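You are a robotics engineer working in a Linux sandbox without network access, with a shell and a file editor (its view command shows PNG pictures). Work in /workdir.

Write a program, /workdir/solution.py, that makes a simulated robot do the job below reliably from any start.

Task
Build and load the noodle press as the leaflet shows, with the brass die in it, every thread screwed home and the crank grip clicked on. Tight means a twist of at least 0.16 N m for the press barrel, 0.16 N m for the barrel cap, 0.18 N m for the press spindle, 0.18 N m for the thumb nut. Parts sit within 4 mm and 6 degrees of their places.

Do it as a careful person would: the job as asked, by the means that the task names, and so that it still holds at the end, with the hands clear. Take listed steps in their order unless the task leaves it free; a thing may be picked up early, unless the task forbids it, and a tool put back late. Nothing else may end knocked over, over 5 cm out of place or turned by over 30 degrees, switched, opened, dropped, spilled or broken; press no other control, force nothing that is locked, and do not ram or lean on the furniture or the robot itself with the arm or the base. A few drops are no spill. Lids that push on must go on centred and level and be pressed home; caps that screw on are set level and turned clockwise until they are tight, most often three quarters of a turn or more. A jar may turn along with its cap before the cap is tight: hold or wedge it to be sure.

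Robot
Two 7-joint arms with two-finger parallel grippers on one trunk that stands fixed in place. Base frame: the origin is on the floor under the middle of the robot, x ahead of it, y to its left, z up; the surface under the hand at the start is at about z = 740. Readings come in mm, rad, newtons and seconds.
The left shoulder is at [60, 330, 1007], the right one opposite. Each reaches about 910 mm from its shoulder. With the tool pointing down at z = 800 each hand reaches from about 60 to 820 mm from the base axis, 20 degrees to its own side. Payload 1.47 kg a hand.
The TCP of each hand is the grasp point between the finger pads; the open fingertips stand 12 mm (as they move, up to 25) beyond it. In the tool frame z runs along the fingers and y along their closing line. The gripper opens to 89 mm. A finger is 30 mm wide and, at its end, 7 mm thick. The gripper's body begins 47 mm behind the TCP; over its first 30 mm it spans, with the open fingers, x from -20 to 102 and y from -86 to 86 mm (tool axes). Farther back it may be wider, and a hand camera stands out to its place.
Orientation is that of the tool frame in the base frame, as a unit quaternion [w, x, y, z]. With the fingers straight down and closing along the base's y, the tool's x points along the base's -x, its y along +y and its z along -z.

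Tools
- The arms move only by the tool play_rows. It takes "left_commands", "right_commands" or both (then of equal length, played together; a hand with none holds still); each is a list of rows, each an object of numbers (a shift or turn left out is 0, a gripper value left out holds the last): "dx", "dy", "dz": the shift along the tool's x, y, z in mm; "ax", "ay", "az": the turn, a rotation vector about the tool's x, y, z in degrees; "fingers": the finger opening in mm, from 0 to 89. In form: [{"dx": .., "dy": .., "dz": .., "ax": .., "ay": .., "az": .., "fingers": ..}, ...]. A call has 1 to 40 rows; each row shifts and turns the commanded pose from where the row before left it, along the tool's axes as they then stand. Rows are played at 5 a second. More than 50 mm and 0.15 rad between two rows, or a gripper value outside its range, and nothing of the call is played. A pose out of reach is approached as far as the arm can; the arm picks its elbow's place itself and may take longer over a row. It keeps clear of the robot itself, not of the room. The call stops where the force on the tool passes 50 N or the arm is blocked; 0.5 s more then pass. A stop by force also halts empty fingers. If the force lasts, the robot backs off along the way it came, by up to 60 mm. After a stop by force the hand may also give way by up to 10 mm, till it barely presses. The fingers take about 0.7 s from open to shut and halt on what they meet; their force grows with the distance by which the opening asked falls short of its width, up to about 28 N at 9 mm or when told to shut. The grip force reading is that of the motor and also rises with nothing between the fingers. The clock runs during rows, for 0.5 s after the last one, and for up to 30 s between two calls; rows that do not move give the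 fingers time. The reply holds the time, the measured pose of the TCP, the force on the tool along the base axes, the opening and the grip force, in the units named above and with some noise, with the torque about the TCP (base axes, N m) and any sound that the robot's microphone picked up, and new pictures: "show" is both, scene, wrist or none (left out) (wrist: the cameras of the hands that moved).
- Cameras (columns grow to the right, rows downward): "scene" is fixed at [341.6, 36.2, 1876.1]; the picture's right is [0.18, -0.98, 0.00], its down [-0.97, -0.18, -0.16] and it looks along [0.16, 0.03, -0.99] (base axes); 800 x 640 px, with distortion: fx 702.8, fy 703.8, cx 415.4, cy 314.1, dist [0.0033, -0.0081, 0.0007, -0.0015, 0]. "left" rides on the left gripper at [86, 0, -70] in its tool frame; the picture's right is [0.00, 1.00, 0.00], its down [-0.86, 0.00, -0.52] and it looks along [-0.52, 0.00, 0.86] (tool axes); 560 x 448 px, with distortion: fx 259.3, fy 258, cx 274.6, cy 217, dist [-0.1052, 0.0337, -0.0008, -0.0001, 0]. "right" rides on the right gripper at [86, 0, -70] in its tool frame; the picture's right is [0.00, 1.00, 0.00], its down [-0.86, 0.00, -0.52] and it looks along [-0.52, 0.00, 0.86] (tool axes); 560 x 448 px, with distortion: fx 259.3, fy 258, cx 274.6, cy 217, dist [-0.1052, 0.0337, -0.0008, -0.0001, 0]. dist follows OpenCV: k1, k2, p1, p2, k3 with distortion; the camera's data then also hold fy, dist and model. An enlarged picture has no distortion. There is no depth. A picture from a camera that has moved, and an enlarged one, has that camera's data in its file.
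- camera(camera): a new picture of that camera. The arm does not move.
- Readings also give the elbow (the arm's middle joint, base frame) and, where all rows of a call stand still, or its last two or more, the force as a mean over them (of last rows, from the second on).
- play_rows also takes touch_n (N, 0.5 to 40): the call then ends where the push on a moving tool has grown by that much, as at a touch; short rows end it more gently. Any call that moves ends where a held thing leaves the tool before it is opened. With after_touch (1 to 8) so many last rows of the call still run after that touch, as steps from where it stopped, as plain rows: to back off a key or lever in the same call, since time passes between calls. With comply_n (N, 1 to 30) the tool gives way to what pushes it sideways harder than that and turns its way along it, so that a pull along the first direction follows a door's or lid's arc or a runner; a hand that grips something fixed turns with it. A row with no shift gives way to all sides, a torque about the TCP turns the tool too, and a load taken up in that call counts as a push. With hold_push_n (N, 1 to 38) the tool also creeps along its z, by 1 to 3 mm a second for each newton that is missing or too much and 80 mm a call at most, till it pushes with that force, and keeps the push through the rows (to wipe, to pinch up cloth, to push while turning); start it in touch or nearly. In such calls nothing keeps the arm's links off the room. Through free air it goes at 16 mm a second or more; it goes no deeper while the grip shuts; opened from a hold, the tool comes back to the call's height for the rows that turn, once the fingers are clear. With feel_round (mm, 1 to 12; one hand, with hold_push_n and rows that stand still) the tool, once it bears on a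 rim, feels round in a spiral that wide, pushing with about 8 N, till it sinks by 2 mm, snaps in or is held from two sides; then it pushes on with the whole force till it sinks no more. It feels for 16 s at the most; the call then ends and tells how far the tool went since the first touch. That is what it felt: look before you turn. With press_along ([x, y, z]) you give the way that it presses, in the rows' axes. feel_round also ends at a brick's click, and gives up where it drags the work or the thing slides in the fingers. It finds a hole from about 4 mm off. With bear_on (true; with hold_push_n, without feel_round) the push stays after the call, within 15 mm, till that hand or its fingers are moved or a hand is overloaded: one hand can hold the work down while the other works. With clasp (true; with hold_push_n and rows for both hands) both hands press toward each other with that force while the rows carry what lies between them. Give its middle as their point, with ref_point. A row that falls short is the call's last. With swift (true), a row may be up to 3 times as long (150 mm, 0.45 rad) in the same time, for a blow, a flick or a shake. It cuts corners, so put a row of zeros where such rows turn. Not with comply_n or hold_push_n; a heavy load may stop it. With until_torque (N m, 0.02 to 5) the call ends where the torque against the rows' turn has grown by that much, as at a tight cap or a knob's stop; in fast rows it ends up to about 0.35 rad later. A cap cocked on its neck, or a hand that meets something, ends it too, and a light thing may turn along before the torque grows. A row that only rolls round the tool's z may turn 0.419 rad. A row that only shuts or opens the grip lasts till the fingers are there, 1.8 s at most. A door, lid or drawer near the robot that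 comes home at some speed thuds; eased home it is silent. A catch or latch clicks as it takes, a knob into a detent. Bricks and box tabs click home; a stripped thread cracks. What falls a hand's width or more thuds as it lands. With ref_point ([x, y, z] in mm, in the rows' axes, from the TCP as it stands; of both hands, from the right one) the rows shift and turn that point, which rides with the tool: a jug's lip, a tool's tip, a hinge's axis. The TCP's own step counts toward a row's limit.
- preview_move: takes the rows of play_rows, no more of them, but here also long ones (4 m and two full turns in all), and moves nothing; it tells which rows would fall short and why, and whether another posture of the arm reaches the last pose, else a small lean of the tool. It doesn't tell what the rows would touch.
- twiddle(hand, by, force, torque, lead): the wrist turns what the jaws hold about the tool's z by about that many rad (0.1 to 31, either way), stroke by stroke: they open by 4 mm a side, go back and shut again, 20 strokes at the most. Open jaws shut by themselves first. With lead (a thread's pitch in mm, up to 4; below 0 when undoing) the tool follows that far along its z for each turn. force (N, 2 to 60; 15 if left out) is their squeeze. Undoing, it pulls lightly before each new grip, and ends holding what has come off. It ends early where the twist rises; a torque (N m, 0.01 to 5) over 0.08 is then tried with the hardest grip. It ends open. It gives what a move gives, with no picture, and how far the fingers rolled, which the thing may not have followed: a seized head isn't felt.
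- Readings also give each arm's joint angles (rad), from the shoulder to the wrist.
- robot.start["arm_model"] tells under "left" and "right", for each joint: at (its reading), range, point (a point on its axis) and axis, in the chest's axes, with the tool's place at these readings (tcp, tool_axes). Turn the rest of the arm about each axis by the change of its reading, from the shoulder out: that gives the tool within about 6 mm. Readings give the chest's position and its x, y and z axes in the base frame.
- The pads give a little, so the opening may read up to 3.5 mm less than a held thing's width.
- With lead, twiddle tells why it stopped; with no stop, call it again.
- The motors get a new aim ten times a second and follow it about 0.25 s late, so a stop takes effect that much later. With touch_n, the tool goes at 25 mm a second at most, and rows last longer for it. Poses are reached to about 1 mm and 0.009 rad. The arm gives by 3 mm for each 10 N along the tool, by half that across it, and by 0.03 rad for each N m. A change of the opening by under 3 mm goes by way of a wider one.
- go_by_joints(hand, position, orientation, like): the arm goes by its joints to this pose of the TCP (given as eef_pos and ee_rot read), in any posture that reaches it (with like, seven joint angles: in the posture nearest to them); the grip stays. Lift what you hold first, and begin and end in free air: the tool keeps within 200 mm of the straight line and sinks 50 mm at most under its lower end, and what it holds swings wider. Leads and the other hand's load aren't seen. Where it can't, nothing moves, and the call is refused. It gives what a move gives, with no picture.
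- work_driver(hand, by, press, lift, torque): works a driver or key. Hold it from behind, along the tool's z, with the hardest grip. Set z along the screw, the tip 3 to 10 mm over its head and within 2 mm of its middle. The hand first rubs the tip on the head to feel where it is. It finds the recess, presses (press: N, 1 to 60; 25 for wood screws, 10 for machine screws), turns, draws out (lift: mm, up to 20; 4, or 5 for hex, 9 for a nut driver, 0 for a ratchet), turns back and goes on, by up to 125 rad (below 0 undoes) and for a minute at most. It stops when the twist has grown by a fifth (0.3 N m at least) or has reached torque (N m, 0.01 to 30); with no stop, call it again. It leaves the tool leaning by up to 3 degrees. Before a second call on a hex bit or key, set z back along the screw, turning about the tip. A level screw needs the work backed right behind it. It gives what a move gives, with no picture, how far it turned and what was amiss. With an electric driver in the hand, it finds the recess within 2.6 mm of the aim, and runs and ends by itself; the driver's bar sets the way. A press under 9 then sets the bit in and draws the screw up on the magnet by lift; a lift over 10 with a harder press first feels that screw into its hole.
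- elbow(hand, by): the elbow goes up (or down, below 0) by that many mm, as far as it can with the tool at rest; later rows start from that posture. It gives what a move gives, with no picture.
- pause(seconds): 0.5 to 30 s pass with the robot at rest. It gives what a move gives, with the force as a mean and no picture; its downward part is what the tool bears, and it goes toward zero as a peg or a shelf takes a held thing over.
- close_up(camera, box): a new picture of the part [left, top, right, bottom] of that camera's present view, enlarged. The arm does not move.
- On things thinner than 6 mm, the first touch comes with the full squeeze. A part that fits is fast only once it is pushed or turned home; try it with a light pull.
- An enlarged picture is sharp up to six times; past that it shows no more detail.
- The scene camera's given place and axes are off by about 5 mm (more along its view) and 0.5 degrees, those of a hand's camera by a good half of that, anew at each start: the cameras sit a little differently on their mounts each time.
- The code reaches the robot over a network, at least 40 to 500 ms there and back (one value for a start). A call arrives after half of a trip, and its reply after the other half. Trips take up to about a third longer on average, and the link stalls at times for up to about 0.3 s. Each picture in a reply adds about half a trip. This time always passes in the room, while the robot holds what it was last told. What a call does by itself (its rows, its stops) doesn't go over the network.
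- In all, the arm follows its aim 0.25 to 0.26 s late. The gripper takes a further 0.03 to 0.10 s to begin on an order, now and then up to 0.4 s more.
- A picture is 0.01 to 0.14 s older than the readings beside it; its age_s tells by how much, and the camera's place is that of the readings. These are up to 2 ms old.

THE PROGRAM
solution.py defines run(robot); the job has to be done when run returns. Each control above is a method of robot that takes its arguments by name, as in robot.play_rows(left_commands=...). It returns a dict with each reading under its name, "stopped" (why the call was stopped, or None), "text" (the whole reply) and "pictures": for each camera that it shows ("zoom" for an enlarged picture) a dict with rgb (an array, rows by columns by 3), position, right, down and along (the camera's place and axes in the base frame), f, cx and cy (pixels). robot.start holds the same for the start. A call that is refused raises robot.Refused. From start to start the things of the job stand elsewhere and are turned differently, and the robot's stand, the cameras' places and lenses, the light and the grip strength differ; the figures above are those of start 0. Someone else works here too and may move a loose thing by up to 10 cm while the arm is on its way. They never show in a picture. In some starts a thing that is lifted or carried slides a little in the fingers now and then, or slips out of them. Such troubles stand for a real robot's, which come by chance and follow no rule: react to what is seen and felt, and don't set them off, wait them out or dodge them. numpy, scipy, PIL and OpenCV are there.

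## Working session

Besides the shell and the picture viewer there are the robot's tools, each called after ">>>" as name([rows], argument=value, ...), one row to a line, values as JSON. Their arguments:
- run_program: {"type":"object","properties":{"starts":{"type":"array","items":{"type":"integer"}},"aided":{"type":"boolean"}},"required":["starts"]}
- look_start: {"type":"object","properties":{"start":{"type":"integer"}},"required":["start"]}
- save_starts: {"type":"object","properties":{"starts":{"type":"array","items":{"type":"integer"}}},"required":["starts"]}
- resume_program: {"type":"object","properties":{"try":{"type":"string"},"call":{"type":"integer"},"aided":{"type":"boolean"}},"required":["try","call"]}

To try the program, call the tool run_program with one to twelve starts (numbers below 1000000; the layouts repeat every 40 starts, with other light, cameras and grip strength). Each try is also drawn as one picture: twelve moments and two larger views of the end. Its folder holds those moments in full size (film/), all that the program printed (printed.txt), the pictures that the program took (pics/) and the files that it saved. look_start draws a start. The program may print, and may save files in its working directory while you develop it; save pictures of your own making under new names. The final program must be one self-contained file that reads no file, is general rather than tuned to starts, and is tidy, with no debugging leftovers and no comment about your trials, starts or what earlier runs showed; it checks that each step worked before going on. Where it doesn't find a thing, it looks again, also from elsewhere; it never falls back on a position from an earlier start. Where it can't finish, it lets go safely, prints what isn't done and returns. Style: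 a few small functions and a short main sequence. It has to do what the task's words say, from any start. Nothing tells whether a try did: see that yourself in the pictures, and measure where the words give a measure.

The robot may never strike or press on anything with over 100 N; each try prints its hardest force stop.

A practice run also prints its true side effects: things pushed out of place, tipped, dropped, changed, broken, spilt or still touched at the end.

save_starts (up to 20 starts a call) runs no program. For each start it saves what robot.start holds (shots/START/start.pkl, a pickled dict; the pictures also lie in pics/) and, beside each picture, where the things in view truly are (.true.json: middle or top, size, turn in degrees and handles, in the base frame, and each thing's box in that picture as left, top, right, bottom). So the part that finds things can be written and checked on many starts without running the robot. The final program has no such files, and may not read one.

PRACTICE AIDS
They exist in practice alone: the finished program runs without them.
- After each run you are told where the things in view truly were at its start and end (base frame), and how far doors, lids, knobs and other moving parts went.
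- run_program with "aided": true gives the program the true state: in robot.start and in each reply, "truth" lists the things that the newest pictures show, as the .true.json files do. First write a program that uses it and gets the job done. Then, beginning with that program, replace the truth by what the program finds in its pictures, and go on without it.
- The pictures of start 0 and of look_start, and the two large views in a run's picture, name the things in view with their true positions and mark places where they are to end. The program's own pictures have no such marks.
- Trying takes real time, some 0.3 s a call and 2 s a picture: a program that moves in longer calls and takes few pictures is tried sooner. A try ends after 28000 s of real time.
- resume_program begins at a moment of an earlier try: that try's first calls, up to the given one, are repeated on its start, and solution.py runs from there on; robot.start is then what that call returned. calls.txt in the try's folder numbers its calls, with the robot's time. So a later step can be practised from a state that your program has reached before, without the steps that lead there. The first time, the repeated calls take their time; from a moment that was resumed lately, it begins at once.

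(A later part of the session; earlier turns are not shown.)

```bash
cd /workdir; cat src/f_bench.py src/g_grasp.py; cat dev/shim.py dev/x2.py
```

```text
# ---------------------------------------------------------------- knowing the table

FAR = 740                       # the leaflet and the starch stand beyond this x
ALL_ROUND = range(0, 360, 15)
SURE = {"stand": 0.5, "rack": 0.55, CRANK: 0.55, BARREL: 0.62}      # scores that need no second look


def rests(name, fallen=False):
    """The ways in which a thing stands on the table, or may lie there after a fall, as poses at x = y = 0."""
    turns = [(yaw, 0) for yaw in {"stand": (-8, 0, 8), "rack": ALL_ROUND, CRANK: ALL_ROUND}.get(name, (0,))]
    if fallen:
        rolls = {CRANK: (100, -100), BARREL: (95,), PISTON: (90, 128), CAP: (90, 148)}.get(name, (90,))
        turns += [(0, 180), *itertools.product(ALL_ROUND, rolls)]
    return [resting(SHAPES[name], frame(yaw=yaw, roll=roll), (0, 0, TABLE)) for yaw, roll in turns]


def tidied(name, pose):
    """A measured pose in its plain form: exactly upright if it is nearly so, else tipped about its own y."""
    centre = middle(SHAPES[name])
    axis = pose[:3, 2] * (-1 if name in REVERSIBLE and slant(pose) > 90 else 1)
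    tipped = np.degrees(np.arccos(np.clip(axis[2], -1, 1)))
    if name == CRANK and tipped > 3:
        return pose
    turn = frame(apply(pose, centre), heading(pose[:3, 0] if name == CRANK else axis), tipped * (tipped > 3))
    pose = turn @ frame(-centre)
    if tipped <= 3 and abs(pose[2, 3] - TABLE) < 2.5:
        pose[2, 3] = TABLE
    return pose


def footprint(name, pose):
    return cv2.convexHull(np.float32(apply(pose, points_of(SHAPES[name]))[:, :2]))


def collide(one, other):
    """Whether two footprints share much of their room."""
    return cv2.intersectConvexConvex(one, other)[0] > 0.3 * min(cv2.contourArea(one), cv2.contourArea(other))


class Bench:
    """The arms, and where everything on the table is."""

    def __init__(self, robot):
        self.robot, self.arms = robot, [Arm(robot, side) for side in ("left", "right")]
        self.poses = {}
        self.offset = np.zeros(3)   # the correction of the fixed camera's place
        self.fitted = []            # the parts that are in their places
        self.racked = set(IN_RACK)  # the parts that still stand in the rack
        self.busy = None            # the part that is being handled
        self.turned = 0.0           # by how many rad it has been screwed
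        x, y = np.meshgrid(*[np.arange(*span, Plan.CELL) for span in Plan.AREA.T])
        self.tall = np.uint8(x > FAR)               # where something tall may stand
        self.slopes = np.where(y > -200, 2.2, 100)  # the leaflet, on the left, leans back

    def shape(self, names):
        return [piece for name in names if name in self.poses for piece in moved(SHAPES[name], self.poses[name])]

    def looks(self, name):
        """A thing's shape, with what stands in it."""
        inside = [moved(SHAPES[part], IN_RACK[part]) for part in self.racked if name == "rack"]
        return SHAPES[name] + [piece for shape in inside for piece in shape if piece[1][:, 2].max() > 30]

    def relief(self, target=None):
        """The height map of the table, in which a hand may come close to the target, or reach into the bowl."""
        tall = cv2.dilate(self.tall, round_brush(5))
        tall = np.float32(tall * np.minimum(TABLE + self.slopes * Plan.CELL * np.cumsum(tall, axis=1), 1020))
        walls = moved(WALLS, self.poses.get("stand", np.eye(4)))
        return Relief(self.shape(set(self.poses) - {target}) + walls, tall, self.shape({target} - {BOWL}))

    def nearest(self, place):
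        return min(self.arms, key=lambda arm: length(arm.shoulder - place))

    def steer(self, arm, goal):
        """Takes an arm to a stance by a free way."""
        way = route(arm, self.relief(), arm.unwound(goal), arm.opening, arm.load.points() if arm.load else NOTHING)
        if way is None:
            raise Trouble(f"the {arm.side} arm has no free way")
        arm.move(*way)
        arm.lift_elbow()

    def park(self, arm):
        if not arm.is_parked():
            arm.rise(TABLE + 200)
            self.steer(arm, arm.parking)

    def travel(self, arm, goal):
        """Takes an arm to a stance, with the other arm parked; one that is wound up starts afresh."""
        for other in self.arms:
            if other is not arm or abs(arm.joints[2]) > 75 and not arm.load:
                self.park(other)
        if arm.is_parked() and length(goal - arm.parking) > 10:
            arm.unfold(arm.bearing(goal))
        self.steer(arm, goal)

    def face(self, arm, place, point, turn):
        """Brings a point of the tool to a place; the hand stays farther off, or leans over, as much as it must."""
        relief, bearing = self.relief(), arm.bearing(place)
        for back, lean in sorted(itertools.product(range(0, 300, 20), range(0, 45, 4)), key=lambda by: by[0] + 6 * by[1]):
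            tool = tools(holding(np.add(point, back * UP), np.zeros(3), (turn, 0, 0)))
            stance = arm.unwound(stance_of(frame(place, bearing, -lean) @ tool))
            if arm.strain(stance[None]) < 0.96 and relief.clear(arm.body(stance[None], arm.opening)):
                self.travel(arm, stance)
                return arm.play([{}])
        raise Trouble(f"the {arm.side} hand can't get a view")

    def overviews(self):
        """Views of the table: first the fixed camera's, then those of the hands from several sides."""
        for arm in self.arms:
            self.park(arm)
        picture = self.robot.camera(camera="scene")["pictures"]["scene"]
        view = View(picture, screen=[piece for arm in self.arms for piece in arm.shape()])
        view.pose[:3, 3] += self.offset
        yield view
        for x, y, z, yaw in ((180, 470, 1150, 120), (470, 380, 1130, -125), (480, 200, 1150, 0)):
            for arm in self.arms:
                self.travel(arm, np.array([x, y * arm.sign, z, yaw * arm.sign, 0, 0]))
                yield arm.view()

    def survey(self, wanted):
        """Finds these things, which stand on the table, from as many views as it takes."""
        fixed = {name: pose for name, pose in self.poses.items() if name not in {*wanted, *self.racked}}
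        sightings = []
        for view in self.overviews():
            plan = Plan(view, self.shape(self.fitted))
            for name in wanted:
                sightings += [(score, name, pose) for score, pose in plan.search(self.looks(name), rests(name))]
            poses, doubt = dict(fixed), False
            for score, name, pose in sorted(sightings, key=first, reverse=True):
                taken = any(collide(footprint(name, pose), footprint(*thing)) for thing in poses.items())
                if score > 0.45 and name not in poses and not taken:
                    poses[name], doubt = pose, doubt or score < SURE.get(name, 0.65)
            self.learn(poses)
            self.tall &= plan.blocked(self.shape(self.poses))
            if set(wanted) <= set(poses) and not doubt:
                return
        if not set(wanted) <= set(self.poses):
            raise Trouble("not found: " + ", ".join(set(wanted) - set(self.poses)))

    def learn(self, poses):
        self.poses.update(poses)
        if "rack" in poses:
            self.poses.update({name: poses["rack"] @ IN_RACK[name] for name in self.racked})

    def standing(self):
        """The loose things that stand on the table."""
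        return [name for name, pose in self.poses.items() if abs(pose[2, 3] - TABLE) < 0.5 and slant(pose) < 1]

    def update(self, view):
        """Corrects the places of the loose things that a view shows well."""
        plan = Plan(view)
        matches = {name: plan.slide(self.looks(name), self.poses[name], 22) for name in self.standing()}
        self.learn({name: pose for name, (score, pose) in matches.items() if score > SURE.get(name, 0.65) - 0.1})

    def is_open(self, place):
        """Whether a place is on the table, and not where the leaflet or the starch is."""
        x, y, _ = place - self.poses["stand"][:3, 3]
        cell = (place[:2] - Plan.AREA[0]) / Plan.CELL
        return x > -305 and abs(y) < 605 and not map_coordinates(self.tall, cell[::-1, None], order=0, cval=1)[0]

    def perch(self, view, shape, pose):
        """Moves a sighting on the table along its line of sight, onto what it would lie on."""
        place = apply(pose, middle(shape))
        ray = view.pose[:3, 3] - place
        shifts = np.arange(340, -1, -4)[:, None] * ray / ray[2]
        below = Relief.read(Relief.drawn(self.shape(self.poses)), place + shifts)
        return frame(shifts[np.argmax(below >= TABLE + shifts[:, 2])]) @ pose

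    def inspect(self, name, pose):
        """Looks at a part that is roughly at this pose from three sides: (quality, pose)."""
        shape, views = SHAPES[name], []
        place = apply(pose, middle(shape))
        arm, reach = self.nearest(place), length(points_of(shape) - middle(shape)).max() + 25
        arm.fingers(89)
        for turn in (-105, 0, 105):
            self.face(arm, place, (-30, 0, 150), turn)
            views.append(arm.view(ring(reach, *place[[2, 0, 1]])))
        others = [frame(place - apply(rest, middle(shape))) @ rest for rest in rests(name, fallen=True)]
        return locate(views, name, [pose] + others)

    def sightings(self, name, guesses):
        """Rough poses at which a part may lie: those on the open table, the guesses, those on other things."""
        shape, known = SHAPES[name], [piece for piece in self.shape(self.poses) if piece[0] != "wood"]
        for view in self.overviews():
            for hidden in (known, ()):
                matches = best_of(Plan(view, hidden).search(shape, rests(name, fallen=True)), 8)
                yield from [self.perch(view, shape, pose) for score, pose in matches
                            if score > 0.45 and self.is_open(apply(pose, middle(shape)))][:4]
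                yield from guesses

    def find(self, name, guesses):
        """Searches for a part that may lie anywhere and anyhow, and returns its pose."""
        centre, tried, best = middle(SHAPES[name]), [], (0.0, None)
        twins = [points.mean(0) for colour, points in self.shape(self.poses) if colour in dict(SHAPES[name])]
        for pose in self.sightings(name, guesses):
            if all(length(apply(pose, centre) - place) > 25 for place in tried):
                tried.append(apply(pose, centre))
                quality, pose = self.inspect(name, pose)
                place = apply(pose, centre)
                if self.is_open(place) and all(length(place - twin) > 5 for twin in twins):
                    best = max(best, (quality, pose), key=first)
                if best[0] > 0.42:
                    break
        if best[0] < 0.34:
            raise Trouble(f"the {name} is nowhere to be seen")
        return tidied(name, best[1])

    def calibrate(self, arm):
        """Works out the hand camera's true pose and the stand's from several views of the stand's screws."""
        stand, sightings = self.poses["stand"], []
        for turn, *point in ((-125, -30, 70, 230), (-60, -20, -70, 170), (0, -40, 0, 230), (60, -20, 70, 170),
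                             (125, -30, -70, 230)):
            self.face(arm, stand[:3, 3], point, turn)
            view = arm.view()
            plan = Plan(view)
            _, board = plan.slide(SHAPES["stand"], stand, 25)
            for screw in SCREWS:
                score, rough = plan.slide(screw, board, 12)
                quality, pose = refine([view], screw, rough, (2, 2, 0, 0, 0, 0))
                if score > 0.2 and quality > 0.5:
                    sightings.append((view, middle(screw), view.pixels(apply(pose, middle(screw)))))

        def misses(guess):
            found = [guess[:6] * np.repeat([0.02, 0.2], 3)]
            for view, point, pixel in sightings:
                view.pose, place = view.given @ twist(guess[:6]), apply(stand @ frame((*guess[6:8], 0), guess[8]), point)
                found.append((view.pixels(place) - pixel) * length(place - view.pose[:3, 3]) / view.picture["f"])
            return np.concatenate(found)

        fit = least_squares(misses, np.zeros(9), loss="soft_l1", f_scale=0.3)
        if len(sightings) < 9 or np.median(abs(fit.fun)) > 0.5:
            raise Trouble(f"the {arm.side} camera did not see the stand well")
        arm.mount = twist(fit.x[:6])
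        arm.stand = stand @ frame((*fit.x[6:8], 0), fit.x[8])
        shift = (arm.stand - stand)[:3, 3]
        self.offset += shift
        self.poses = {name: frame(shift) @ pose for name, pose in self.poses.items()} | {"stand": arm.stand}


# ---------------------------------------------------------------- choosing grasps

ENTRY = frame((-105, 0, 16))    # from here the bowl is carried in under the bridge


@dataclass
class Hold:
    """A way to hold a part: its pose in the tool's frame, its width between the fingers, and how poor it is."""
    name: str
    pose: np.ndarray
    width: float
    cost: float = 0.0

    def points(self):
        return apply(self.pose, points_of(SHAPES[self.name])[::4])

    def stance(self, pose):
        """The stance that has the part at this pose."""
        return stance_of(pose @ np.linalg.inv(self.pose))


def hold_at(name, width, point, place, angles, poorness=0.0):
    """The hold that has a point of the tool at a place on the upright part."""
    return Hold(name, np.linalg.inv(tools(holding(point, place, angles))), width, poorness)


def pinches(name, place, width, yaws, poorness=0.0):
    """Holds from above on a round piece of a part, with the fingertips down to `place`."""
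    for tilt, yaw in itertools.product((0, 15, -15, 30, 45), yaws):
        back = np.clip(0.3 * tilt, -8, 8)
        rise = (15 - abs(back)) * np.sin(np.radians(abs(tilt)))
        yield hold_at(name, width, (-back, 0, fingertip(width)), place + rise * UP, (yaw, tilt, 0), poorness)


def holds(name, makeshift=False):
    """The ways to hold a part for fitting it; with `makeshift` also those that will do for moving it."""
    step, yaws = STEPS[name], (0, 180) if name == CRANK else (0,)
    if name == BOWL:
        return [hold_at(name, step.width, (0, 0, 1), (-51.5, 0, 46), angles) for angles in ((-90, 0, 13), (90, 0, -13))]
    found = list(pinches(name, step.bite * UP, step.width, yaws))
    if makeshift:
        found += pinches(name, (step.bite + 3.5) * UP, step.width, yaws, poorness=15)
        width = WAISTS[name][0] if name in WAISTS else step.width
        if name == CRANK:
            yaws = range(0, 360, 30)
            found += pinches(name, PIN[:3, 3] + 6 * UP, width, yaws, poorness=10)
        tilts, bites = (*range(-135, -20, 15), *range(60, 170, 15)), ((0, 7), (0, 2), (12, 3), (-12, 3))
        for tilt, yaw, (back, depth) in itertools.product(tilts, yaws, bites):
            point = (back, 0, fingertip(width) - depth)
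            found.append(hold_at(name, width, point, waist(name), (yaw, tilt, 0), 20 - depth + 4 * abs(back)))
    return found


def alike(name, pose):
    """The poses of a part that can't be told from this one."""
    ends = [pose]
    if name in REVERSIBLE and slant(pose) > 45:
        ends.append(flipped(name, pose))
    return [end @ frame(yaw=turn) for end in ends for turn in ((0,) if name == CRANK else ALL_ROUND)]


def landings(hold, spot):
    """The poses in which a held part can be let go at a spot: upright, or as nearly as the hand can turn it.

    To turn a part right over, the hand has to stay a little above the table."""
    tilt = round(np.degrees(np.arctan2(hold.pose[0, 2], -hold.pose[2, 2])))
    limits = [(-65, 65, 0), (-65, 65, 10), (-65, 65, 45)] if abs(tilt) > 105 else [(-45, 45, 0), (-45, 62, 0)]
    for left, height in {(tilt - np.clip(tilt, least, most), height) for least, most, height in limits}:
        tipped = twist((0, 0, 0, *(-left * hold.pose[1, :3])))
        yield from (resting(SHAPES[hold.name], frame(yaw=yaw) @ tipped, spot + height * UP) for yaw in ALL_ROUND)


def best_approach(arm, relief, hold, poses, lift=0.0):
    """The best approach that has a held part at one of these poses.

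    It starts at least `lift` above, and with the fingertips well over the part's top."""
    openings, load, options = (hold.width + 4, hold.width + SLACK), hold.points(), []
    tips = list(itertools.product((-15, 15), (-15, 15), [fingertip(hold.width)]))
    for pose in poses:
        tool = pose @ np.linalg.inv(hold.pose)
        least = max(lift, apply(tool, load)[:, 2].max() + 19 - apply(tool, tips)[:, 2].min())
        option = approach(arm, relief, stance_of(tool), openings, least, load) if tool[2, 2] < -0.4 else None
        if option:
            option.cost += 3 * slant(pose) + 0.01 * pose[2, 3]
            options.append(option)
    return min(options, key=cost, default=None)


def seat(bench, arm, name, height):
    """A part's pose over its place, with its foot at a height over the board."""
    if name == GRIP:
        return frame((*(bench.poses[CRANK] @ PIN)[:2, 3], BOARD + height))
    return arm.stand @ frame((0, STEPS[name].aside, height), -90 if name == CRANK else 0)


def place_approach(bench, arm, relief, hold, spot=None):
    """The approach to a part's place on the press, or else to a spot on the table."""
    step = STEPS[hold.name]
    if spot is not None:
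        return best_approach(arm, relief, hold, landings(hold, spot))
    if hold.name == BOWL:
        entry = arm.stand @ ENTRY
        free = relief.clear(apply(entry, np.vstack([ring(radius, 0) for radius in (10, 25, 40)])), GAPS[0])
        return best_approach(arm, relief, hold, [entry]) if free else None
    poses = alike(hold.name, seat(bench, arm, hold.name, step.rest + 2))
    return best_approach(arm, relief, hold, poses, step.rim - step.rest + 15)


def choose(bench, name, spot=None):
    """The best (cost, approach, hold) for taking a part such that it can then be put down; None if there is none."""
    relief, pose, options = bench.relief(name), bench.poses[name], []
    if slant(pose) > 1 and spot is None and name != SPINDLE:
        return None
    for hold, arm in itertools.product(holds(name, spot is not None or slant(pose) > 1), bench.arms):
        pick = best_approach(arm, relief, hold, alike(name, pose))
        place = pick and place_approach(bench, arm, relief, hold, spot)
        if place:
            options.append((hold.cost + pick.cost + place.cost, pick, hold))
    return min(options, key=first, default=None)


def spare_spots(bench, name):
    """Free spots on the table for a part, the roomiest and handiest first."""
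    taken = bench.shape(set(bench.poses) - {name})
    if BOWL not in bench.fitted:
        taken += moved(block("", (-280, 0), (-70, 70), (0, 1)), bench.poses["stand"])
    room = Relief.CELL * cv2.distanceTransform(np.uint8(Relief.drawn(taken) == TABLE), cv2.DIST_L2, 5)
    front = max(280, int(bench.poses["stand"][0, 3]) - 250)
    spots = np.array(list(itertools.product(range(front, 660, 30), range(-450, 451, 30), [TABLE])))
    spare = Relief.read(room, spots) - length((points_of(SHAPES[name]) - middle(SHAPES[name]))[:, :2]).max()
    order = np.argsort(0.1 * np.hypot(spots[:, 0] - 380, spots[:, 1]) - np.minimum(spare, 70))
    return spots[order][spare[order] > 15][:48:6]


def in_the_way(bench, name, margin):
    """The parts that must be set aside so that this one can be fitted in its turn; it may be itself.

    The fitting has to work too if the part stands farther off by `margin`."""
    order, future = list(STEPS), copy.copy(bench)
    future.poses = dict(bench.poses)
    for done in order[:order.index(name)]:
        if done not in bench.fitted:
            future.poses[done] = seat(future, bench.arms[0], done, STEPS[done].seat)
    poses = future.poses

    def works(without):
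        future.poses = {thing: poses[thing] for thing in poses if thing not in without}
        for shift in {(margin, margin, 0), (margin, -margin, 0)}:
            future.poses[name] = frame(shift) @ poses[name]
            if choose(future, name) is None:
                return False
        return True

    others = set(order[order.index(name) + 1:]) - {SPINDLE}
    if works(()):
        return []
    if not works(others):
        return [name]
    for other in sorted(others):
        if works(others - {other}):
            others.remove(other)
    return sorted(others)


# ================================================================ DEV SHIM
import pickle, time, traceback, builtins, random
np.set_printoptions(precision=1, suppress=True, linewidth=200)
TRACE = open('trace.txt', 'w')
def print(*a, **k): builtins.print(*a, file=TRACE, flush=True)
LIMIT = [2700]; COUNT = {}; LASTJ = {}; import os; print(os.getcwd())
LOG = []; JOINTS = []; TRUTH = {}; NOW = [0.0]; EVENTS = []; ARMS = []; ROBOT = []; T0 = time.time()
class Proxy:
    def __init__(self, robot):
        self._r = robot; self.start = robot.start; self.Refused = robot.Refused; self.n = 0
        self._truth(robot.start)
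    def _truth(self, r):
        for t in r.get('truth', []) or []:
            TRUTH[t['name']] = t
    def __getattr__(self, name):
        f = getattr(self._r, name)
        def call(**k):
            if time.time() - T0 > LIMIT[0] and not (name == 'camera' and k.get('camera') == 'scene'): raise RuntimeError('dev time limit')
            r = f(**k); self.n += 1
            self._truth(r); NOW[0] = r.get('time', NOW[0])
            COUNT[name] = COUNT.get(name, 0) + 1
            if name not in ('camera', 'close_up'):
                extra = [l for l in r['text'].split('\n') if l and (not l.startswith(('left', 'right', 'time', 'chest', 'truth', 'stops so far')) or 'reach' in l)]
                for sd in ('left', 'right'):
                    if sd + '_joint angles' in r: JOINTS.append(list(r[sd + '_joint angles']) + [r[sd + '_elbow'][1]]); LASTJ[sd] = np.array(r[sd + '_joint angles'])
                if extra and name != 'elbow':
                    side = 'left' if 'left_commands' in k or k.get('hand') == 'left' else 'right'
                    txt = ' | '.join(e[:150] for e in extra).replace('the force on the tool changed by as much as was asked', 'TOUCH').replace('; the commanded pose is now the measured one', '')
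                    print(f'   [{self.n} t{NOW[0]:.0f}]', name[:7], *[f'{a}={b}' for a, b in k.items() if a in ('touch_n', 'feel_round', 'by', 'hold_push_n')], r[side + '_eef_pos'], 'F', r[side + '_ft_force'], r[side + '_opening'], txt)
            return r
        return call
_View_init = View.__init__
def _init(self, picture, *a, **k):
    _View_init(self, picture, *a, **k); self.index = len(LOG)
    LOG.append(dict(view=self, t=NOW[0], truth=dict(TRUTH), arms=[(a.side, a.tool.copy(), a.opening, a.load and (a.load.name, a.load.pose.copy())) for a in ARMS], by=[f.name for f in traceback.extract_stack()[-8:-1]],
                    poses={k: v.copy() for k, v in BENCH[0].poses.items()} if BENCH else {}))
View.__init__ = _init
BENCH = []
_Arm_init = Arm.__init__
def _ainit(self, *a):
    _Arm_init(self, *a); ARMS.append(self)
Arm.__init__ = _ainit
def dump(extra=None):
    out = []
    for l in LOG:
        v = l['view']
        out.append({**{k: x for k, x in l.items() if k != 'view'}, 'picture': v.picture, 'mount': np.linalg.inv(v.given) @ v.pose,
                    'screen': v.screen, 'table': v.table})
    pickle.dump(dict(views=out, extra=extra), open('log.pkl', 'wb'))
def tstr(name):
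    t = TRUTH.get(name)
    return t and f"T{[int(x) for x in t['centre']]} yaw{t['yaw']:.0f} tilt{t['tilt']} z{[int(x) for x in t['foot_top_z']]}"
def name_of(shape): return next((n for n in SHAPES if SHAPES[n] is shape), DOUGH if shape[0][0] == 'shade' else CRANK)
START = int(os.getcwd().split('start')[-1])
_refine = refine
def refine(views, shape, pose, spans, pivot=None):
    q, found = _refine(views, shape, pose, spans, pivot)
    by = [f.name for f in traceback.extract_stack()[:-1]]
    if 'calibrate' not in by and 'locate' not in by:
        name = name_of(shape)
        LOG[-1].update(name=name, shape=shape, pose=pose, spans=spans, pivot=pivot, found=found, q=q)
        pv = frame(pose[:3, 3]) if pivot is None else pivot
        ch = np.array(list(row(pv, found @ np.linalg.inv(pose) @ pv).values()))[np.flatnonzero(spans)]
        print(f' see#{len(LOG)-1} t{NOW[0]:.0f} {by[-2]} {name} q{q:.2f} mid{apply(found, middle(SHAPES[name]))} yaw{heading(found[:3, 0]):.0f} change{ch}', tstr(name))
    return q, found
_locate = locate
def locate(views, name, starts):
    t = time.time(); q, found = _locate(views, name, starts); shape = SHAPES[name]
    LOG[-1].update(locate=(name, [v.index for v in views], starts[0], q, found))
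    print(f' locate#{len(LOG)-1} t{NOW[0]:.0f} {name} q{q:.2f} from{apply(starts[0], middle(shape)).round()} mid{apply(found, middle(shape))} slant{slant(found):.0f} ({time.time()-t:.0f}s)', tstr(name))
    return q, found
def traced(f):
    def g(*a, **k):
        arm = next((x for x in a if isinstance(x, Arm)), None)
        print(f'{f.__name__} t{NOW[0]:.0f} r{time.time() - T0:.0f} #{ROBOT[0].n}', *[x for x in a if isinstance(x, str)], *((arm.side, arm.stance.round()) if arm else ()))
        r = f(*a, **k)
        if f.__name__ == 'insert': print('  inserted', r, apply(arm.tool, arm.load.pose[:3, 3]), 'aim', a[1][:3, 3], 'J', LASTJ[arm.side])
        if f.__name__ == 'take': print('  took', r.side, r.stance.round(), r.opening, 'J', LASTJ[r.side])
        return r
    return g
for _n in ('take', 'insert', 'screw', 'push_bowl', 'recover', 'click', 'set_down', 'look_for', 'true_crank'):
    if _n in globals(): globals()[_n] = traced(globals()[_n])
_Trouble_init = Trouble.__init__
def _tinit(self, text):
    _Trouble_init(self, text); EVENTS.append(f't{NOW[0]:.0f} {text}'); print('!!', text)
Trouble.__init__ = _tinit
_calibrate = Bench.calibrate
def _cal(self, arm):
    _calibrate(self, arm); t = TRUTH.get('dough saucer')
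    print('calibrated', arm.side, arm.stand[:3, 3], 'saucer says', t and np.add(t['centre'][:2], (25, 230)), 'offset', self.offset)
Bench.calibrate = _cal
ENDZ = {"slotted die": 762, "coarse die": 762, "catch bowl": 783, "fine die": 852, "press barrel": 898, "rice dough": 888, "press piston": 932, "barrel cap": 952.5, "press spindle": 1001, "press crank": 1047, "thumb nut": 1048, "crank grip": 1061}
def verdict(bench):
    bad = []
    for n, z in ENDZ.items():
        t = TRUTH.get(n)
        if not t or n not in STEPS: continue
        want = apply(bench.poses['stand'], (0, STEPS[n].aside + {CRANK: -34, GRIP: -70}.get(n, 0), 0)); want[2] = z
        e = np.array(t['centre']) - want
        if length(e) > 3.5 or 4 < t['tilt'] < 176: bad.append(f"{n.split()[-1]}{e.round().astype(int)}t{t['tilt']}")
    return ('BAD ' + ' '.join(bad[:3]) + f' ({len(bad)})' if bad else 'GOOD') + f" crank yaw {TRUTH.get(CRANK, {}).get('yaw')}"
_Bench_init = Bench.__init__
def _binit(self, robot):
    _Bench_init(self, robot); BENCH.append(self)
Bench.__init__ = _binit
_run = run
def drive(robot, main=None):
    robot = Proxy(robot); ROBOT.append(robot); end = 'ran'
    try: main(Bench(robot)) if main else _run(robot)
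    except Exception as e:
        print(traceback.format_exc()); end = repr(e)[:80]
    bench = BENCH[0]
    robot.camera(camera='scene')
    print('JOINTS', np.min(JOINTS, 0), np.max(JOINTS, 0), COUNT)
    line = f"{end} t{NOW[0]:.0f} r{time.time() - T0:.0f} events {len(EVENTS)} " + (verdict(bench) if 'stand' in bench.poses else '')
    print('END', line); builtins.print(line)
    dump(bench.poses)
def run(robot): LIMIT[0] = 3600; drive(robot)
```

```bash
cd /workdir; for s in 216 211 42; do echo "=== $s"; grep -nE "^!!|END|Stopped|Trying" runs/036_start$s/trace.txt | cut -c1-200; done; for s in 139 124 217 53 123 208 215 166 178; do echo "=== $s"; grep -nE "^!!|END" runs/036_start$s/trace.txt | cut -c1-200; done
```

```text
=== 216
8:!! the slotted die slipped out of the fingers
9:Trying again, because the slotted die slipped out of the fingers.
36:!! the catch bowl does not sit right
37:Trying again, because the catch bowl does not sit right.
42:!! the catch bowl is nowhere to be seen
43:Trying again, because the catch bowl is nowhere to be seen.
48:!! the catch bowl is nowhere to be seen
49:Trying again, because the catch bowl is nowhere to be seen.
54:!! the catch bowl is nowhere to be seen
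55:Trying again, because the catch bowl is nowhere to be seen.
60:!! the catch bowl is nowhere to be seen
61:Trying again, because the catch bowl is nowhere to be seen.
66:!! the catch bowl is nowhere to be seen
67:Stopped, because the catch bowl is nowhere to be seen. Not done: catch bowl, fine die, press barrel, rice dough, press piston, barrel cap, press spindle, press crank, thumb nut, crank grip.
69:END ran t1239 r2089 events 7 BAD die[  97   86 -105]t0 barrel[ 279  -46 -106]t0 dough[ 175   10 -119]t0 (9) crank yaw 13.0
=== 211
103:!! the left arm has no free way
104:Trying again, because the left arm has no free way.
110:!! the left arm was stopped: stopped in row 3 (left hand): the held thing left the tool; the commanded pose is now the measured one
111:Trying again, because the left arm was stopped: stopped in row 3 (left hand): the held thing left the tool; the commanded pose is now the measured one.
117:!! the left arm was stopped: stopped in row 3 (left hand): the held thing left the tool; the commanded pose is now the measured one
118:Trying again, because the left arm was stopped: stopped in row 3 (left hand): the held thing left the tool; the commanded pose is now the measured one.
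124:!! the left arm was stopped: stopped in row 3 (left hand): the held thing left the tool; the commanded pose is now the measured one
125:Trying again, because the left arm was stopped: stopped in row 3 (left hand): the held thing left the tool; the commanded pose is now the measured one.
131:!! the left arm was stopped: stopped in row 3 (left hand): the held thing left the tool; the commanded pose is now the measured one
132:Trying again, because the left arm was stopped: stopped in row 3 (left hand): the held thing left the tool; the commanded pose is now the measured one.
138:!! the left arm was stopped: stopped in row 3 (left hand): the held thing left the tool; the commanded pose is now the measured one
139:Stopped, because the left arm was stopped: stopped in row 3 (left hand): the held thing left the tool; the commanded pose is now the measured one. Not done: thumb nut, crank grip.
141:END ran t1560 r2637 events 6 BAD grip[ 178   -5 -270]t0 (1) crank yaw -91.0
=== 42
89:!! the press crank can't be put down as it is held
90:Trying again, because the press crank can't be put down as it is held.
128:!! the crank grip is out of the hands' reach
129:Trying again, because the crank grip is out of the hands' reach.
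134:!! the crank grip is out of the hands' reach
135:Trying again, because the crank grip is out of the hands' reach.
140:!! the crank grip is out of the hands' reach
141:Trying again, because the crank grip is out of the hands' reach.
146:!! the crank grip is out of the hands' reach
147:Trying again, because the crank grip is out of the hands' reach.
152:!! the crank grip is out of the hands' reach
153:Trying again, because the crank grip is out of the hands' reach.
158:!! the crank grip is out of the hands' reach
159:Stopped, because the crank grip is out of the hands' reach. Not done: crank grip.
161:END ran t1696 r2762 events 7 GOOD crank yaw -90.0
=== 139
116:!! the grip did not click on
126:END ran t1395 r2256 events 1 GOOD crank yaw -90.0
=== 124
116:END ran t1258 r2015 events 0 GOOD crank yaw -91.0
=== 217
119:END ran t1323 r2387 events 0 GOOD crank yaw -92.0
=== 53
117:END ran t1380 r2212 events 0 BAD grip[-7  0  0]t0 (1) crank yaw -96.0
=== 123
16:!! the coarse die is not where it was
23:!! the coarse die slipped out of the fingers
140:END ran t1517 r2835 events 2 BAD grip[-4  0  0]t0 (1) crank yaw -93.0
=== 208
18:!! the left arm has no free way
118:END ran t1483 r2393 events 1 BAD crank[5 0 0]t0 grip[9 1 0]t0 (2) crank yaw -83.0
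=== 215
42:!! the press barrel slipped out of the fingers
56:!! the press barrel slipped out of the fingers
143:END ran t1823 r3078 events 2 BAD grip[-6  0  0]t0 (1) crank yaw -96.0
=== 166
108:!! the grip did not click on
116:!! the grip did not click on
126:END ran t1591 r2411 events 2 BAD crank[-5  0  0]t0 grip[-9  1  0]t0 (2) crank yaw -97.0
=== 178
6:!! the slotted die is not where it was
91:!! the press crank slipped out of the fingers
130:END ran t1488 r2432 events 2 BAD grip[-4  0  0]t0 (1) crank yaw -93.0
```

```bash
cd /workdir; sed -n 1,48p runs/036_start216/trace.txt | cut -c1-260; echo ======; sed -n 88,124p runs/036_start211/trace.txt | cut -c1-300
```

```text
/workdir/runs/036_start216
calibrated left [514.9  -0.6 760. ] saucer says [515.   0.] offset [-0.1  0.1  0. ]
calibrated right [514.2  -0.1 760. ] saucer says [515.   0.] offset [-0.7  0.6  0. ]
take t104 r248 #45 slotted die
 see#14 t133 take slotted die q0.52 mid[615.4 406.7 747. ] yaw0 change[-0.7 -1.4] T[615, 407, 747] yaw76 tilt0 z[740, 754]
  took left [615. 407. 796.  15.   0.   0.] 51.8 J [-0.1  0.5  0.   1.9  0.   0.8  0.1]
   [68 t148] play_ro [561.5, 247.5, 861.3] F [-0.5, -2.5, 1.6] 0.0 stopped in row 8 (left hand): the held thing left the tool
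!! the slotted die slipped out of the fingers
Trying again, because the slotted die slipped out of the fingers.
recover t152 r315 #72
look_for t158 r365 #75 slotted die
 locate#19 t205 slotted die q0.71 from[603. 367. 747.] mid[603.4 368.1 747.2] slant178 (24s) T[603, 368, 747] yaw80 tilt0 z[740, 754]
take t205 r467 #88 slotted die
 see#21 t232 take slotted die q0.53 mid[603.7 367.8 747. ] yaw-134 change[ 1.7 -0.3] T[603, 368, 747] yaw80 tilt0 z[740, 754]
  took left [604. 368. 796.   1.   0.   0.] 50.7 J [-0.1  0.5  0.   1.9 -0.   0.7 -0. ]
 see#22 t248 check_load slotted die q0.42 mid[514.7 113.8 893. ] yaw90 change[3.7] T[515, 113, 892] yaw169 tilt1 z[885, 900]
insert t248 r531 #108 left [515. 114. 913.  90.   0.   0.]
  inserted True [514.6 114.1 755.3] aim [515.1 114.4 755.5] J [ 0.5  0.4 -0.   2.1  0.   0.6  2. ]
 see#23 t268 is_home slotted die q0.59 mid[514.  112.6 762. ] yaw-0 change[-1.1 -1.7] T[514, 113, 762] yaw169 tilt0 z[755, 769]
take t268 r559 #119 coarse die
 see#25 t296 take coarse die q0.54 mid[450.6 255.3 747. ] yaw0 change[-0.6 -1.1] T[450, 255, 747] yaw-15 tilt0 z[740, 754]
  took right [450. 254. 799.  60.  15.   0.] 51.4 J [ 1.   0.8  0.   1.4  0.   0.6 -0.1]
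 see#26 t318 check_load coarse die q0.55 mid[ 514.3 -114.6  891.8] yaw75 change[2.4] T[514, -115, 892] yaw0 tilt0 z[885, 899]
insert t318 r627 #147 right [ 514. -117.  916.   75.   15.    0.]
   [151 t327] play_ro touch_n=4 [515.2, -117.6, 786.1] F [-0.2, 0.4, 0.0] 51.4 stopped in row 10 (right hand): TOUCH; the commanded pose now lies on the row's line, as far along as 
  inserted True [ 515.4 -116.2  754.7] aim [ 514.2 -115.1  755.5] J [ 0.6  0.3 -0.2  2.2  0.6  0.5 -1.4]
 see#27 t335 is_home coarse die q0.45 mid[ 514.8 -116.1  762. ] yaw-0 change[ 0.7 -1. ] T[515, -116, 762] yaw0 tilt0 z[755, 769]
take t335 r656 #158 catch bowl
 see#29 t356 take catch bowl q0.42 mid[388.5 135.7 763. ] yaw0 change[-0.4 -0.1] T[388, 137, 763] yaw-19 tilt0 z[740, 786]
  took left [352.  99. 833. -45.   0.  13.] 6.2 J [ 0.5 -0.1  0.2  2.6 -0.3  0.7  0.2]
 see#30 t374 check_load catch bowl q0.27 mid[410.2  -0.9 842.8] yaw-0 change[1.3] T[410, -1, 845] yaw-66 tilt0 z[821, 868]
   [194 t394] play_ro touch_n=4 [438.4, -1.4, 807.6] F [-0.2, -0.2, 0.5] 6.2 stopped in row 13 (left hand): TOUCH; the commanded pose now lies on the row's line, as far along as t
push_bowl t398 r739 #197
   [207 t419] play_ro touch_n=2.5 [443.1, -1.0, 806.7] F [0.3, -0.8, 0.1] 0.0 stopped in row 40 (left hand): TOUCH; the commanded pose now lies on the row's line, as far along as t
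 see#31 t427 is_home catch bowl q0.41 mid[512.6  -3.9 783. ] yaw-0 change[-2.3 -3.2] T[514, -3, 783] yaw-66 tilt0 z[760, 806]
!! the catch bowl does not sit right
Trying again, because the catch bowl does not sit right.
recover t427 r770 #212
look_for t436 r850 #216 catch bowl
 locate#36 t477 catch bowl q0.33 from[515.  -1. 783.] mid[514.5  -5.7 781. ] slant4 (26s) T[514, -3, 783] yaw-66 tilt0 z[760, 806]
 locate#39 t509 catch bowl q0.33 from[489. -29. 867.] mid[515.4  -4.8 781. ] slant4 (23s) T[514, -3, 783] yaw-66 tilt0 z[760, 806]
!! the catch bowl is nowhere to be seen
Trying again, because the catch bowl is nowhere to be seen.
recover t588 r1097 #263
look_for t598 r1146 #266 catch bowl
 locate#50 t637 catch bowl q0.33 from[515.  -1. 783.] mid[514.4  -6.  781.1] slant5 (25s) T[514, -3, 783] yaw-66 tilt0 z[760, 806]
 locate#53 t669 catch bowl q0.28 from[489. -29. 867.] mid[511.    0.7 789.1] slant23 (15s) T[514, -3, 783] yaw-66 tilt0 z[760, 806]
!! the catch bowl is nowhere to be seen
======
   [469 t998] play_ro touch_n=4 [565.1, 0.4, 1065.0] F [0.5, 0.1, -0.6] 22.1 stopped in row 25 (right hand): TOUCH; the commanded pose now lies on the row's line, as far along as 
   [471 t1001] play_ro hold_push_n=8 feel_round=4 [565.1, 0.9, 1056.0] F [0.0, 0.3, 0.9] 22.1 the right tool went since the first touch: [-0.1, 0.8, -8.9] | stopped in row 3 (right hand): it sank and bears again, or is held from two sides
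  inserted True [ 565.3    0.9 1027.8] aim [ 565.4    0.2 1028. ] J [ 0.6  0.5 -0.1  1.1  0.   1.5 -1. ]
 see#55 t1011 is_home press crank q0.39 mid[ 566.   -36.5 1047.5] yaw-89 change[ 0.3 -2.7  0.6] T[565, -37, 1043] yaw-90 tilt13 z[1014, 1071]
take t1011 r1819 #479 thumb nut
 see#57 t1025 take thumb nut q0.44 mid[ 857.5 -151.7  747.6] yaw0 change[ 0.1 -1.1] T[857, -152, 747] yaw125 tilt0 z[740, 755]
  took right [ 852. -153.  803.   15.   30.    0.] 27.3 J [ 0.3  1.1 -0.2  1.   0.3  0.5 -0.2]
 see#58 t1042 check_load thumb nut q0.44 mid[ 565.5    0.3 1086. ] yaw30 change[-0.2] T[566, 0, 1089] yaw142 tilt1 z[1081, 1097]
insert t1042 r1865 #499 right [ 561.   -3. 1113.   30.   30.    0.]
  inserted True [ 565.2   -0.7 1046.5] aim [ 565.4    0.2 1048. ] J [ 0.8  0.  -0.2  1.9 -0.   0.7  0.1]
screw t1052 r1880 #506 thumb nut
   [519 t1135] twiddle by=30.0 [564.3, -0.0, 1072.3] F [-1.2, -0.2, 0.3] 45.0 fingers rolled: 18.675 | strokes: 7
   [520 t1195] twiddle by=17.53738596594935 [565.2, 0.1, 1070.0] F [0.5, 0.0, -0.8] 45.0 fingers rolled: 15.708 | strokes: 6
   [521 t1216] twiddle by=1.829385965949351 [564.8, 0.1, 1069.9] F [0.1, -0.3, -0.3] 45.0 fingers rolled: 1.833 | strokes: 2
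true_crank t1218 r2118 #523 left [ 565.    0. 1080. -185.    0.    1.]
!! the left arm has no free way
Trying again, because the left arm has no free way.
recover t1220 r2120 #524
look_for t1232 r2138 #528 thumb nut
 locate#63 t1261 thumb nut q0.55 from[ 565.    0. 1048.] mid[ 564.8    0.4 1048.1] slant1 (9s) T[565, 0, 1048] yaw-132 tilt0 z[1040, 1055]
screw t1261 r2185 #541 thumb nut
   [551 t1285] play_ro [565.7, 2.1, 1111.3] F [0.4, -0.8, -1.9] 0.2 stopped in row 3 (left hand): the held thing left the tool
!! the left arm was stopped: stopped in row 3 (left hand): the held thing left the tool; the commanded pose is now the measured one
Trying again, because the left arm was stopped: stopped in row 3 (left hand): the held thing left the tool; the commanded pose is now the measured one.
recover t1286 r2211 #552
look_for t1293 r2227 #556 thumb nut
 locate#68 t1321 thumb nut q0.55 from[ 565.    0. 1048.] mid[ 564.9    0.4 1048.1] slant2 (8s) T[565, 0, 1048] yaw-143 tilt0 z[1040, 1055]
screw t1321 r2275 #569 thumb nut
   [584 t1350] play_ro [565.6, 0.0, 1115.8] F [0.3, -0.1, -0.2] 0.0 stopped in row 3 (left hand): the held thing left the tool
!! the left arm was stopped: stopped in row 3 (left hand): the held thing left the tool; the commanded pose is now the measured one
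Trying again, because the left arm was stopped: stopped in row 3 (left hand): the held thing left the tool; the commanded pose is now the measured one.
recover t1350 r2307 #585
look_for t1358 r2328 #589 thumb nut
 locate#73 t1387 thumb nut q0.57 from[ 565.    0. 1048.] mid[ 564.9    0.3 1048. ] slant1 (7s) T[565, 0, 1048] yaw-143 tilt0 z[1040, 1055]
screw t1387 r2365 #602 thumb nut
   [618 t1417] play_ro [565.8, 1.7, 1115.5] F [0.8, 0.3, -1.5] 0.0 stopped in row 3 (left hand): the held thing left the tool
!! the left arm was stopped: stopped in row 3 (left hand): the held thing left the tool; the commanded pose is now the measured one
```

```bash
cd /workdir; sed -n 84,136p runs/036_start42/trace.txt | cut -c1-280; echo =====; sed -n 86,126p runs/036_start166/trace.txt | cut -c1-280
```

```text
   [436 t964] twiddle by=15.948333882308141 [566.7, 99.7, 1036.0] F [0.4, 0.2, 0.3] 39.7 fingers rolled: 3.875 | strokes: 4 | stopped: the twist at the wrist rose to the torque asked for
 see#51 t970 is_home press spindle q0.69 mid[ 564.8   99.  1001.2] yaw-0 change[ 0.3 -0.1] T[565, 100, 1001] yaw-135 tilt0 z[948, 1055]
take t970 r1630 #441 press crank
 see#53 t990 take press crank q0.50 mid[ 577.6 -249.1  759.5] yaw67 change[-1.1  0.7 -1. ] T[579, -249, 759] yaw67 tilt0 z[740, 779]
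  took right [ 565. -278.  826. -113.   15.   -0.] 22.0 J [-0.2  0.4  0.4  1.9 -0.4  1.   2.5]
!! the press crank can't be put down as it is held
Trying again, because the press crank can't be put down as it is held.
recover t1002 r1667 #461
set_down t1002 r1667 #461 right [ 565. -278.  826. -113.   15.   -0.]
   [466 t1018] play_ro touch_n=4 [297.7, -92.2, 771.4] F [-0.1, 0.0, -0.1] 22.0 stopped in row 15 (right hand): TOUCH; the commanded pose now lies on the row's line, as far along as 
look_for t1034 r1724 #473 press crank
 locate#58 t1068 press crank q0.54 from[ 312. -121.  760.] mid[ 313.2 -120.4  760.3] slant1 (14s) T[314, -121, 759] yaw-60 tilt0 z[740, 779]
take t1068 r1782 #485 press crank
 see#60 t1105 take press crank q0.60 mid[ 313.9 -121.8  759.5] yaw-60 change[-0.4  0.2 -0.5] T[314, -121, 759] yaw-60 tilt0 z[740, 779]
  took left [297. -92. 823. -60.   0.   0.] 22.5 J [ 1.   0.3  0.1  2.2 -0.   0.7  0. ]
 see#61 t1128 check_load press crank q0.43 mid[ 564.5   64.2 1102.7] yaw-90 change[1.5] T[565, 64, 1102] yaw-89 tilt4 z[1080, 1124]
insert t1128 r1845 #513 left [ 565.   99. 1113.  -90.    0.    0.]
  inserted True [ 564.9   99.  1028.5] aim [ 564.5   99.1 1028. ] J [ 0.6  0.3 -0.2  1.4  0.1  1.4 -1.2]
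 see#62 t1151 is_home press crank q0.36 mid[ 564.6   62.8 1047.5] yaw-90 change[ 0.4 -2.3 -0.3] T[565, 63, 1042] yaw-90 tilt13 z[1014, 1071]
take t1151 r1888 #527 thumb nut
 see#64 t1170 take thumb nut q0.62 mid[372.9  -0.6 747.6] yaw0 change[-0.2 -0.5] T[373, 0, 747] yaw87 tilt0 z[740, 755]
  took left [373.  -1. 799. -45.   0.   0.] 29.8 J [ 0.9  0.2 -0.1  2.3  0.   0.6  0. ]
 see#65 t1190 check_load thumb nut q0.54 mid[ 564.7   99.1 1087.3] yaw-30 change[3.3] T[564, 99, 1087] yaw102 tilt1 z[1079, 1095]
insert t1190 r1944 #551 left [ 564.   99. 1109.  -30.    0.    0.]
   [559 t1200] play_ro touch_n=4 [564.6, 98.5, 1083.3] F [-0.4, -0.3, 1.5] 29.8 stopped in row 7 (left hand): TOUCH; the commanded pose now lies on the row's line, as far along as th
   [561 t1205] play_ro hold_push_n=8 feel_round=4 [565.4, 99.8, 1076.1] F [-0.5, -0.3, 0.3] 29.8 the left tool went since the first touch: [0.6, 1.3, -7.4] | stopped in row 3 (left hand): it sank and bears again, or is held from two sides
  inserted True [ 565.7   99.7 1047.5] aim [ 564.5   99.1 1048. ] J [ 0.6  0.3 -0.2  1.4  0.1  1.5 -0.1]
screw t1208 r1971 #564 thumb nut
   [566 t1272] twiddle by=30.0 [565.0, 100.3, 1070.6] F [-0.4, -0.5, 0.2] 44.9 fingers rolled: 18.326 | strokes: 7
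   [567 t1333] twiddle by=17.88638596594935 [565.2, 99.8, 1066.0] F [-0.4, -0.2, -0.2] 44.9 fingers rolled: 15.708 | strokes: 6
   [568 t1356] twiddle by=2.178385965949351 [565.2, 99.9, 1066.4] F [-0.5, -0.3, -0.3] 44.4 fingers rolled: 2.182 | strokes: 3
true_crank t1359 r2211 #570 left [ 565.  100. 1106.  -65.    0.   -1.]
   [598 t1413] twiddle by=30.0 [564.0, 98.1, 1068.6] F [0.2, -0.1, -1.3] 45.3 fingers rolled: 2.129 | strokes: 3 | stopped: the twist at the wrist rose to the torque asked for
 see#66 t1420 is_home thumb nut q0.38 mid[ 564.7   98.6 1047.5] yaw-0 change[ 0.1 -0.4] T[565, 100, 1048] yaw82 tilt0 z[1040, 1055]
 see#67 t1420 find_crank press crank q0.43 mid[ 564.3   64.9 1047.5] yaw-90 change[-0.4 -0.2  0.4] T[565, 66, 1047] yaw-90 tilt0 z[1028, 1067]
take t1420 r2298 #604 crank grip
 see#69 t1445 take crank grip q0.46 mid[ 702.9 -125.3  791. ] yaw90 change[0.1 0.1] T[703, -125, 791] yaw-89 tilt0 z[770, 812]
  took right [ 701. -126.  859.   15.   15.    0.] 22.4 J [ 0.3  0.6  0.   1.6 -0.   0.7  0.1]
 see#70 t1462 find_crank press crank q0.44 mid[ 564.2   66.  1047.5] yaw-90 change[-0.   1.1 -0. ] T[565, 66, 1047] yaw-90 tilt0 z[1028, 1067]
 see#71 t1462 check_load crank grip q0.29 mid[ 564.7   28.4 1106.8] yaw45 change[4.2] T[564, 28, 1106] yaw-54 tilt2 z[1084, 1127]
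insert t1462 r2354 #629 right [ 563.   27. 1132.   45.   15.    0.]
   [637 t1477] play_ro touch_n=4 [562.8, 28.3, 1089.3] F [1.9, 0.4, 0.1] 22.2 stopped in row 30 (right hand): TOUCH; the commanded pose now lies on the row's line, as far along as 
  inserted True [ 564.8   30.1 1041.9] aim [ 564.4   30.  1040. ] J [ 0.4  0.3  0.2  1.4 -0.   1.2 -0.2]
click t1482 r2381 #641
!! the crank grip is out of the hands' reach
Trying again, because the crank grip is out of the hands' reach.
recover t1482 r2382 #641
look_for t1489 r2397 #644 crank grip
 locate#76 t1517 crank grip q0.57 from[ 564.   30. 1061.] mid[ 564.8   30.  1062.4] slant1 (9s) T[565, 30, 1063] yaw-55 tilt0 z[1042, 1084]
click t1517 r2445 #656
!! the crank grip is out of the hands' reach
Trying again, because the crank grip is out of the hands' reach.
recover t1517 r2445 #656
=====
take t1063 r1657 #447 thumb nut
 see#55 t1082 take thumb nut q0.48 mid[ 820.1 -284.2  747.6] yaw0 change[-1.1  0.3] T[819, -284, 747] yaw18 tilt0 z[740, 755]
  took right [ 818. -284.  802.    0.   15.    0.] 27.8 J [ 0.1  1.1 -0.   1.   0.   0.8  0.1]
 see#56 t1107 check_load thumb nut q0.40 mid[ 514.9 -101.  1084.4] yaw30 change[-0.8] T[514, -101, 1085] yaw53 tilt3 z[1076, 1093]
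insert t1107 r1716 #473 right [ 514. -101. 1112.   30.   15.    0.]
  inserted True [ 515.4  -99.7 1047.5] aim [ 514.9 -100.2 1048. ] J [ 0.3 -0.1  0.2  1.9  0.1  1.1 -0.1]
screw t1124 r1739 #483 thumb nut
   [495 t1201] twiddle by=30.0 [514.7, -100.2, 1073.8] F [-0.3, 0.0, -0.3] 42.0 fingers rolled: 18.5 | strokes: 7
   [496 t1271] twiddle by=17.712385965949352 [515.0, -99.5, 1070.5] F [-0.4, -1.2, 0.8] 42.0 fingers rolled: 17.715 | strokes: 7
true_crank t1274 r1968 #498 right [ 515. -100. 1107.  -65.    1.   -1.]
   [529 t1341] twiddle by=30.0 [515.0, -99.9, 1068.4] F [0.2, 0.7, 0.5] 41.8 fingers rolled: 2.199 | strokes: 3 | stopped: the twist at the wrist rose to the torque asked for
 see#57 t1349 is_home thumb nut q0.40 mid[ 515.3 -100.2 1047.5] yaw0 change[ 0.4 -0.1] T[515, -100, 1048] yaw24 tilt0 z[1040, 1055]
 see#58 t1349 find_crank press crank q0.43 mid[ 510.4 -133.8 1047.5] yaw-97 change[-0.2  0.1 -7.3] T[510, -134, 1047] yaw-97 tilt0 z[1028, 1067]
take t1349 r2063 #535 crank grip
 see#60 t1367 take crank grip q0.46 mid[ 655.1 -318.2  791. ] yaw113 change[ 0.7 -0.1] T[655, -318, 791] yaw-66 tilt0 z[770, 812]
  took right [ 655. -318.  856.    8.    0.    0.] 22.7 J [ 0.1  0.5 -0.1  1.6  0.   1.  -0.1]
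 see#61 t1385 find_crank press crank q0.50 mid[ 510.3 -133.9 1047.5] yaw-97 change[-0.  -0.2 -0.1] T[510, -134, 1047] yaw-97 tilt0 z[1028, 1067]
 see#62 t1385 check_load crank grip q0.40 mid[ 506.5 -169.2 1105.2] yaw30 change[2.9] T[506, -169, 1105] yaw-44 tilt0 z[1084, 1127]
insert t1385 r2110 #554 right [ 506. -170. 1129.   30.    0.    0.]
   [559 t1399] play_ro touch_n=4 [505.5, -169.4, 1085.6] F [-0.4, 0.7, -0.3] 22.7 heard: snap | stopped in row 33 (right hand): TOUCH; the commanded pose now lies on the row's line, as far along as 
  inserted True [ 506.  -169.3 1040.2] aim [ 505.7 -169.6 1040. ] J [ 0.2 -0.   0.1  1.7  0.   1.4 -0.2]
click t1402 r2129 #561
!! the grip did not click on
Trying again, because the grip did not click on.
recover t1416 r2160 #569
look_for t1423 r2178 #572 crank grip
 locate#67 t1455 crank grip q0.54 from[ 506. -170. 1061.] mid[ 506.2 -169.9 1061.2] slant0 (7s) T[506, -169, 1061] yaw-44 tilt0 z[1040, 1082]
click t1455 r2220 #584
   [603 t1496] play_ro touch_n=7 [505.0, -169.5, 1086.0] F [0.6, -0.7, -1.1] 22.7 heard: pop
   [604 t1498] play_ro [505.3, -170.0, 1081.0] F [0.5, -1.4, 5.1] 22.7 heard: snap
!! the grip did not click on
Trying again, because the grip did not click on.
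recover t1504 r2287 #607
look_for t1511 r2306 #610 crank grip
 locate#72 t1544 crank grip q0.58 from[ 506. -170. 1061.] mid[ 506.2 -169.6 1061.8] slant1 (7s) T[506, -169, 1061] yaw-44 tilt0 z[1040, 1082]
click t1544 r2352 #622
   [634 t1574] play_ro touch_n=7 [506.1, -169.4, 1082.3] F [0.2, 0.5, -0.1] 22.8 stopped in row 3 (right hand): TOUCH; the commanded pose now lies on the row's line, as far along as t
 see#73 t1584 is_home crank grip q0.53 mid[ 506.2 -169.5 1061. ] yaw0 change[0.5 0.2] T[506, -169, 1061] yaw-44 tilt0 z[1040, 1082]
The press is built and loaded.
JOINTS [  -1.3   -1.2   -0.6    1.    -1.     0.4   -2.5 -425.9] [  1.2   1.1   1.    2.5   0.4   2.1   2.8 471.5] {'play_rows': 550, 'go_by_joints': 12, 'camera': 28, 'elbow': 3, 'close_up': 45, 'twiddle': 7}
END ran t1591 r2411 events 2 BAD crank[-5  0  0]t0 grip[-9  1  0]t0 (2) crank yaw -97.0
```

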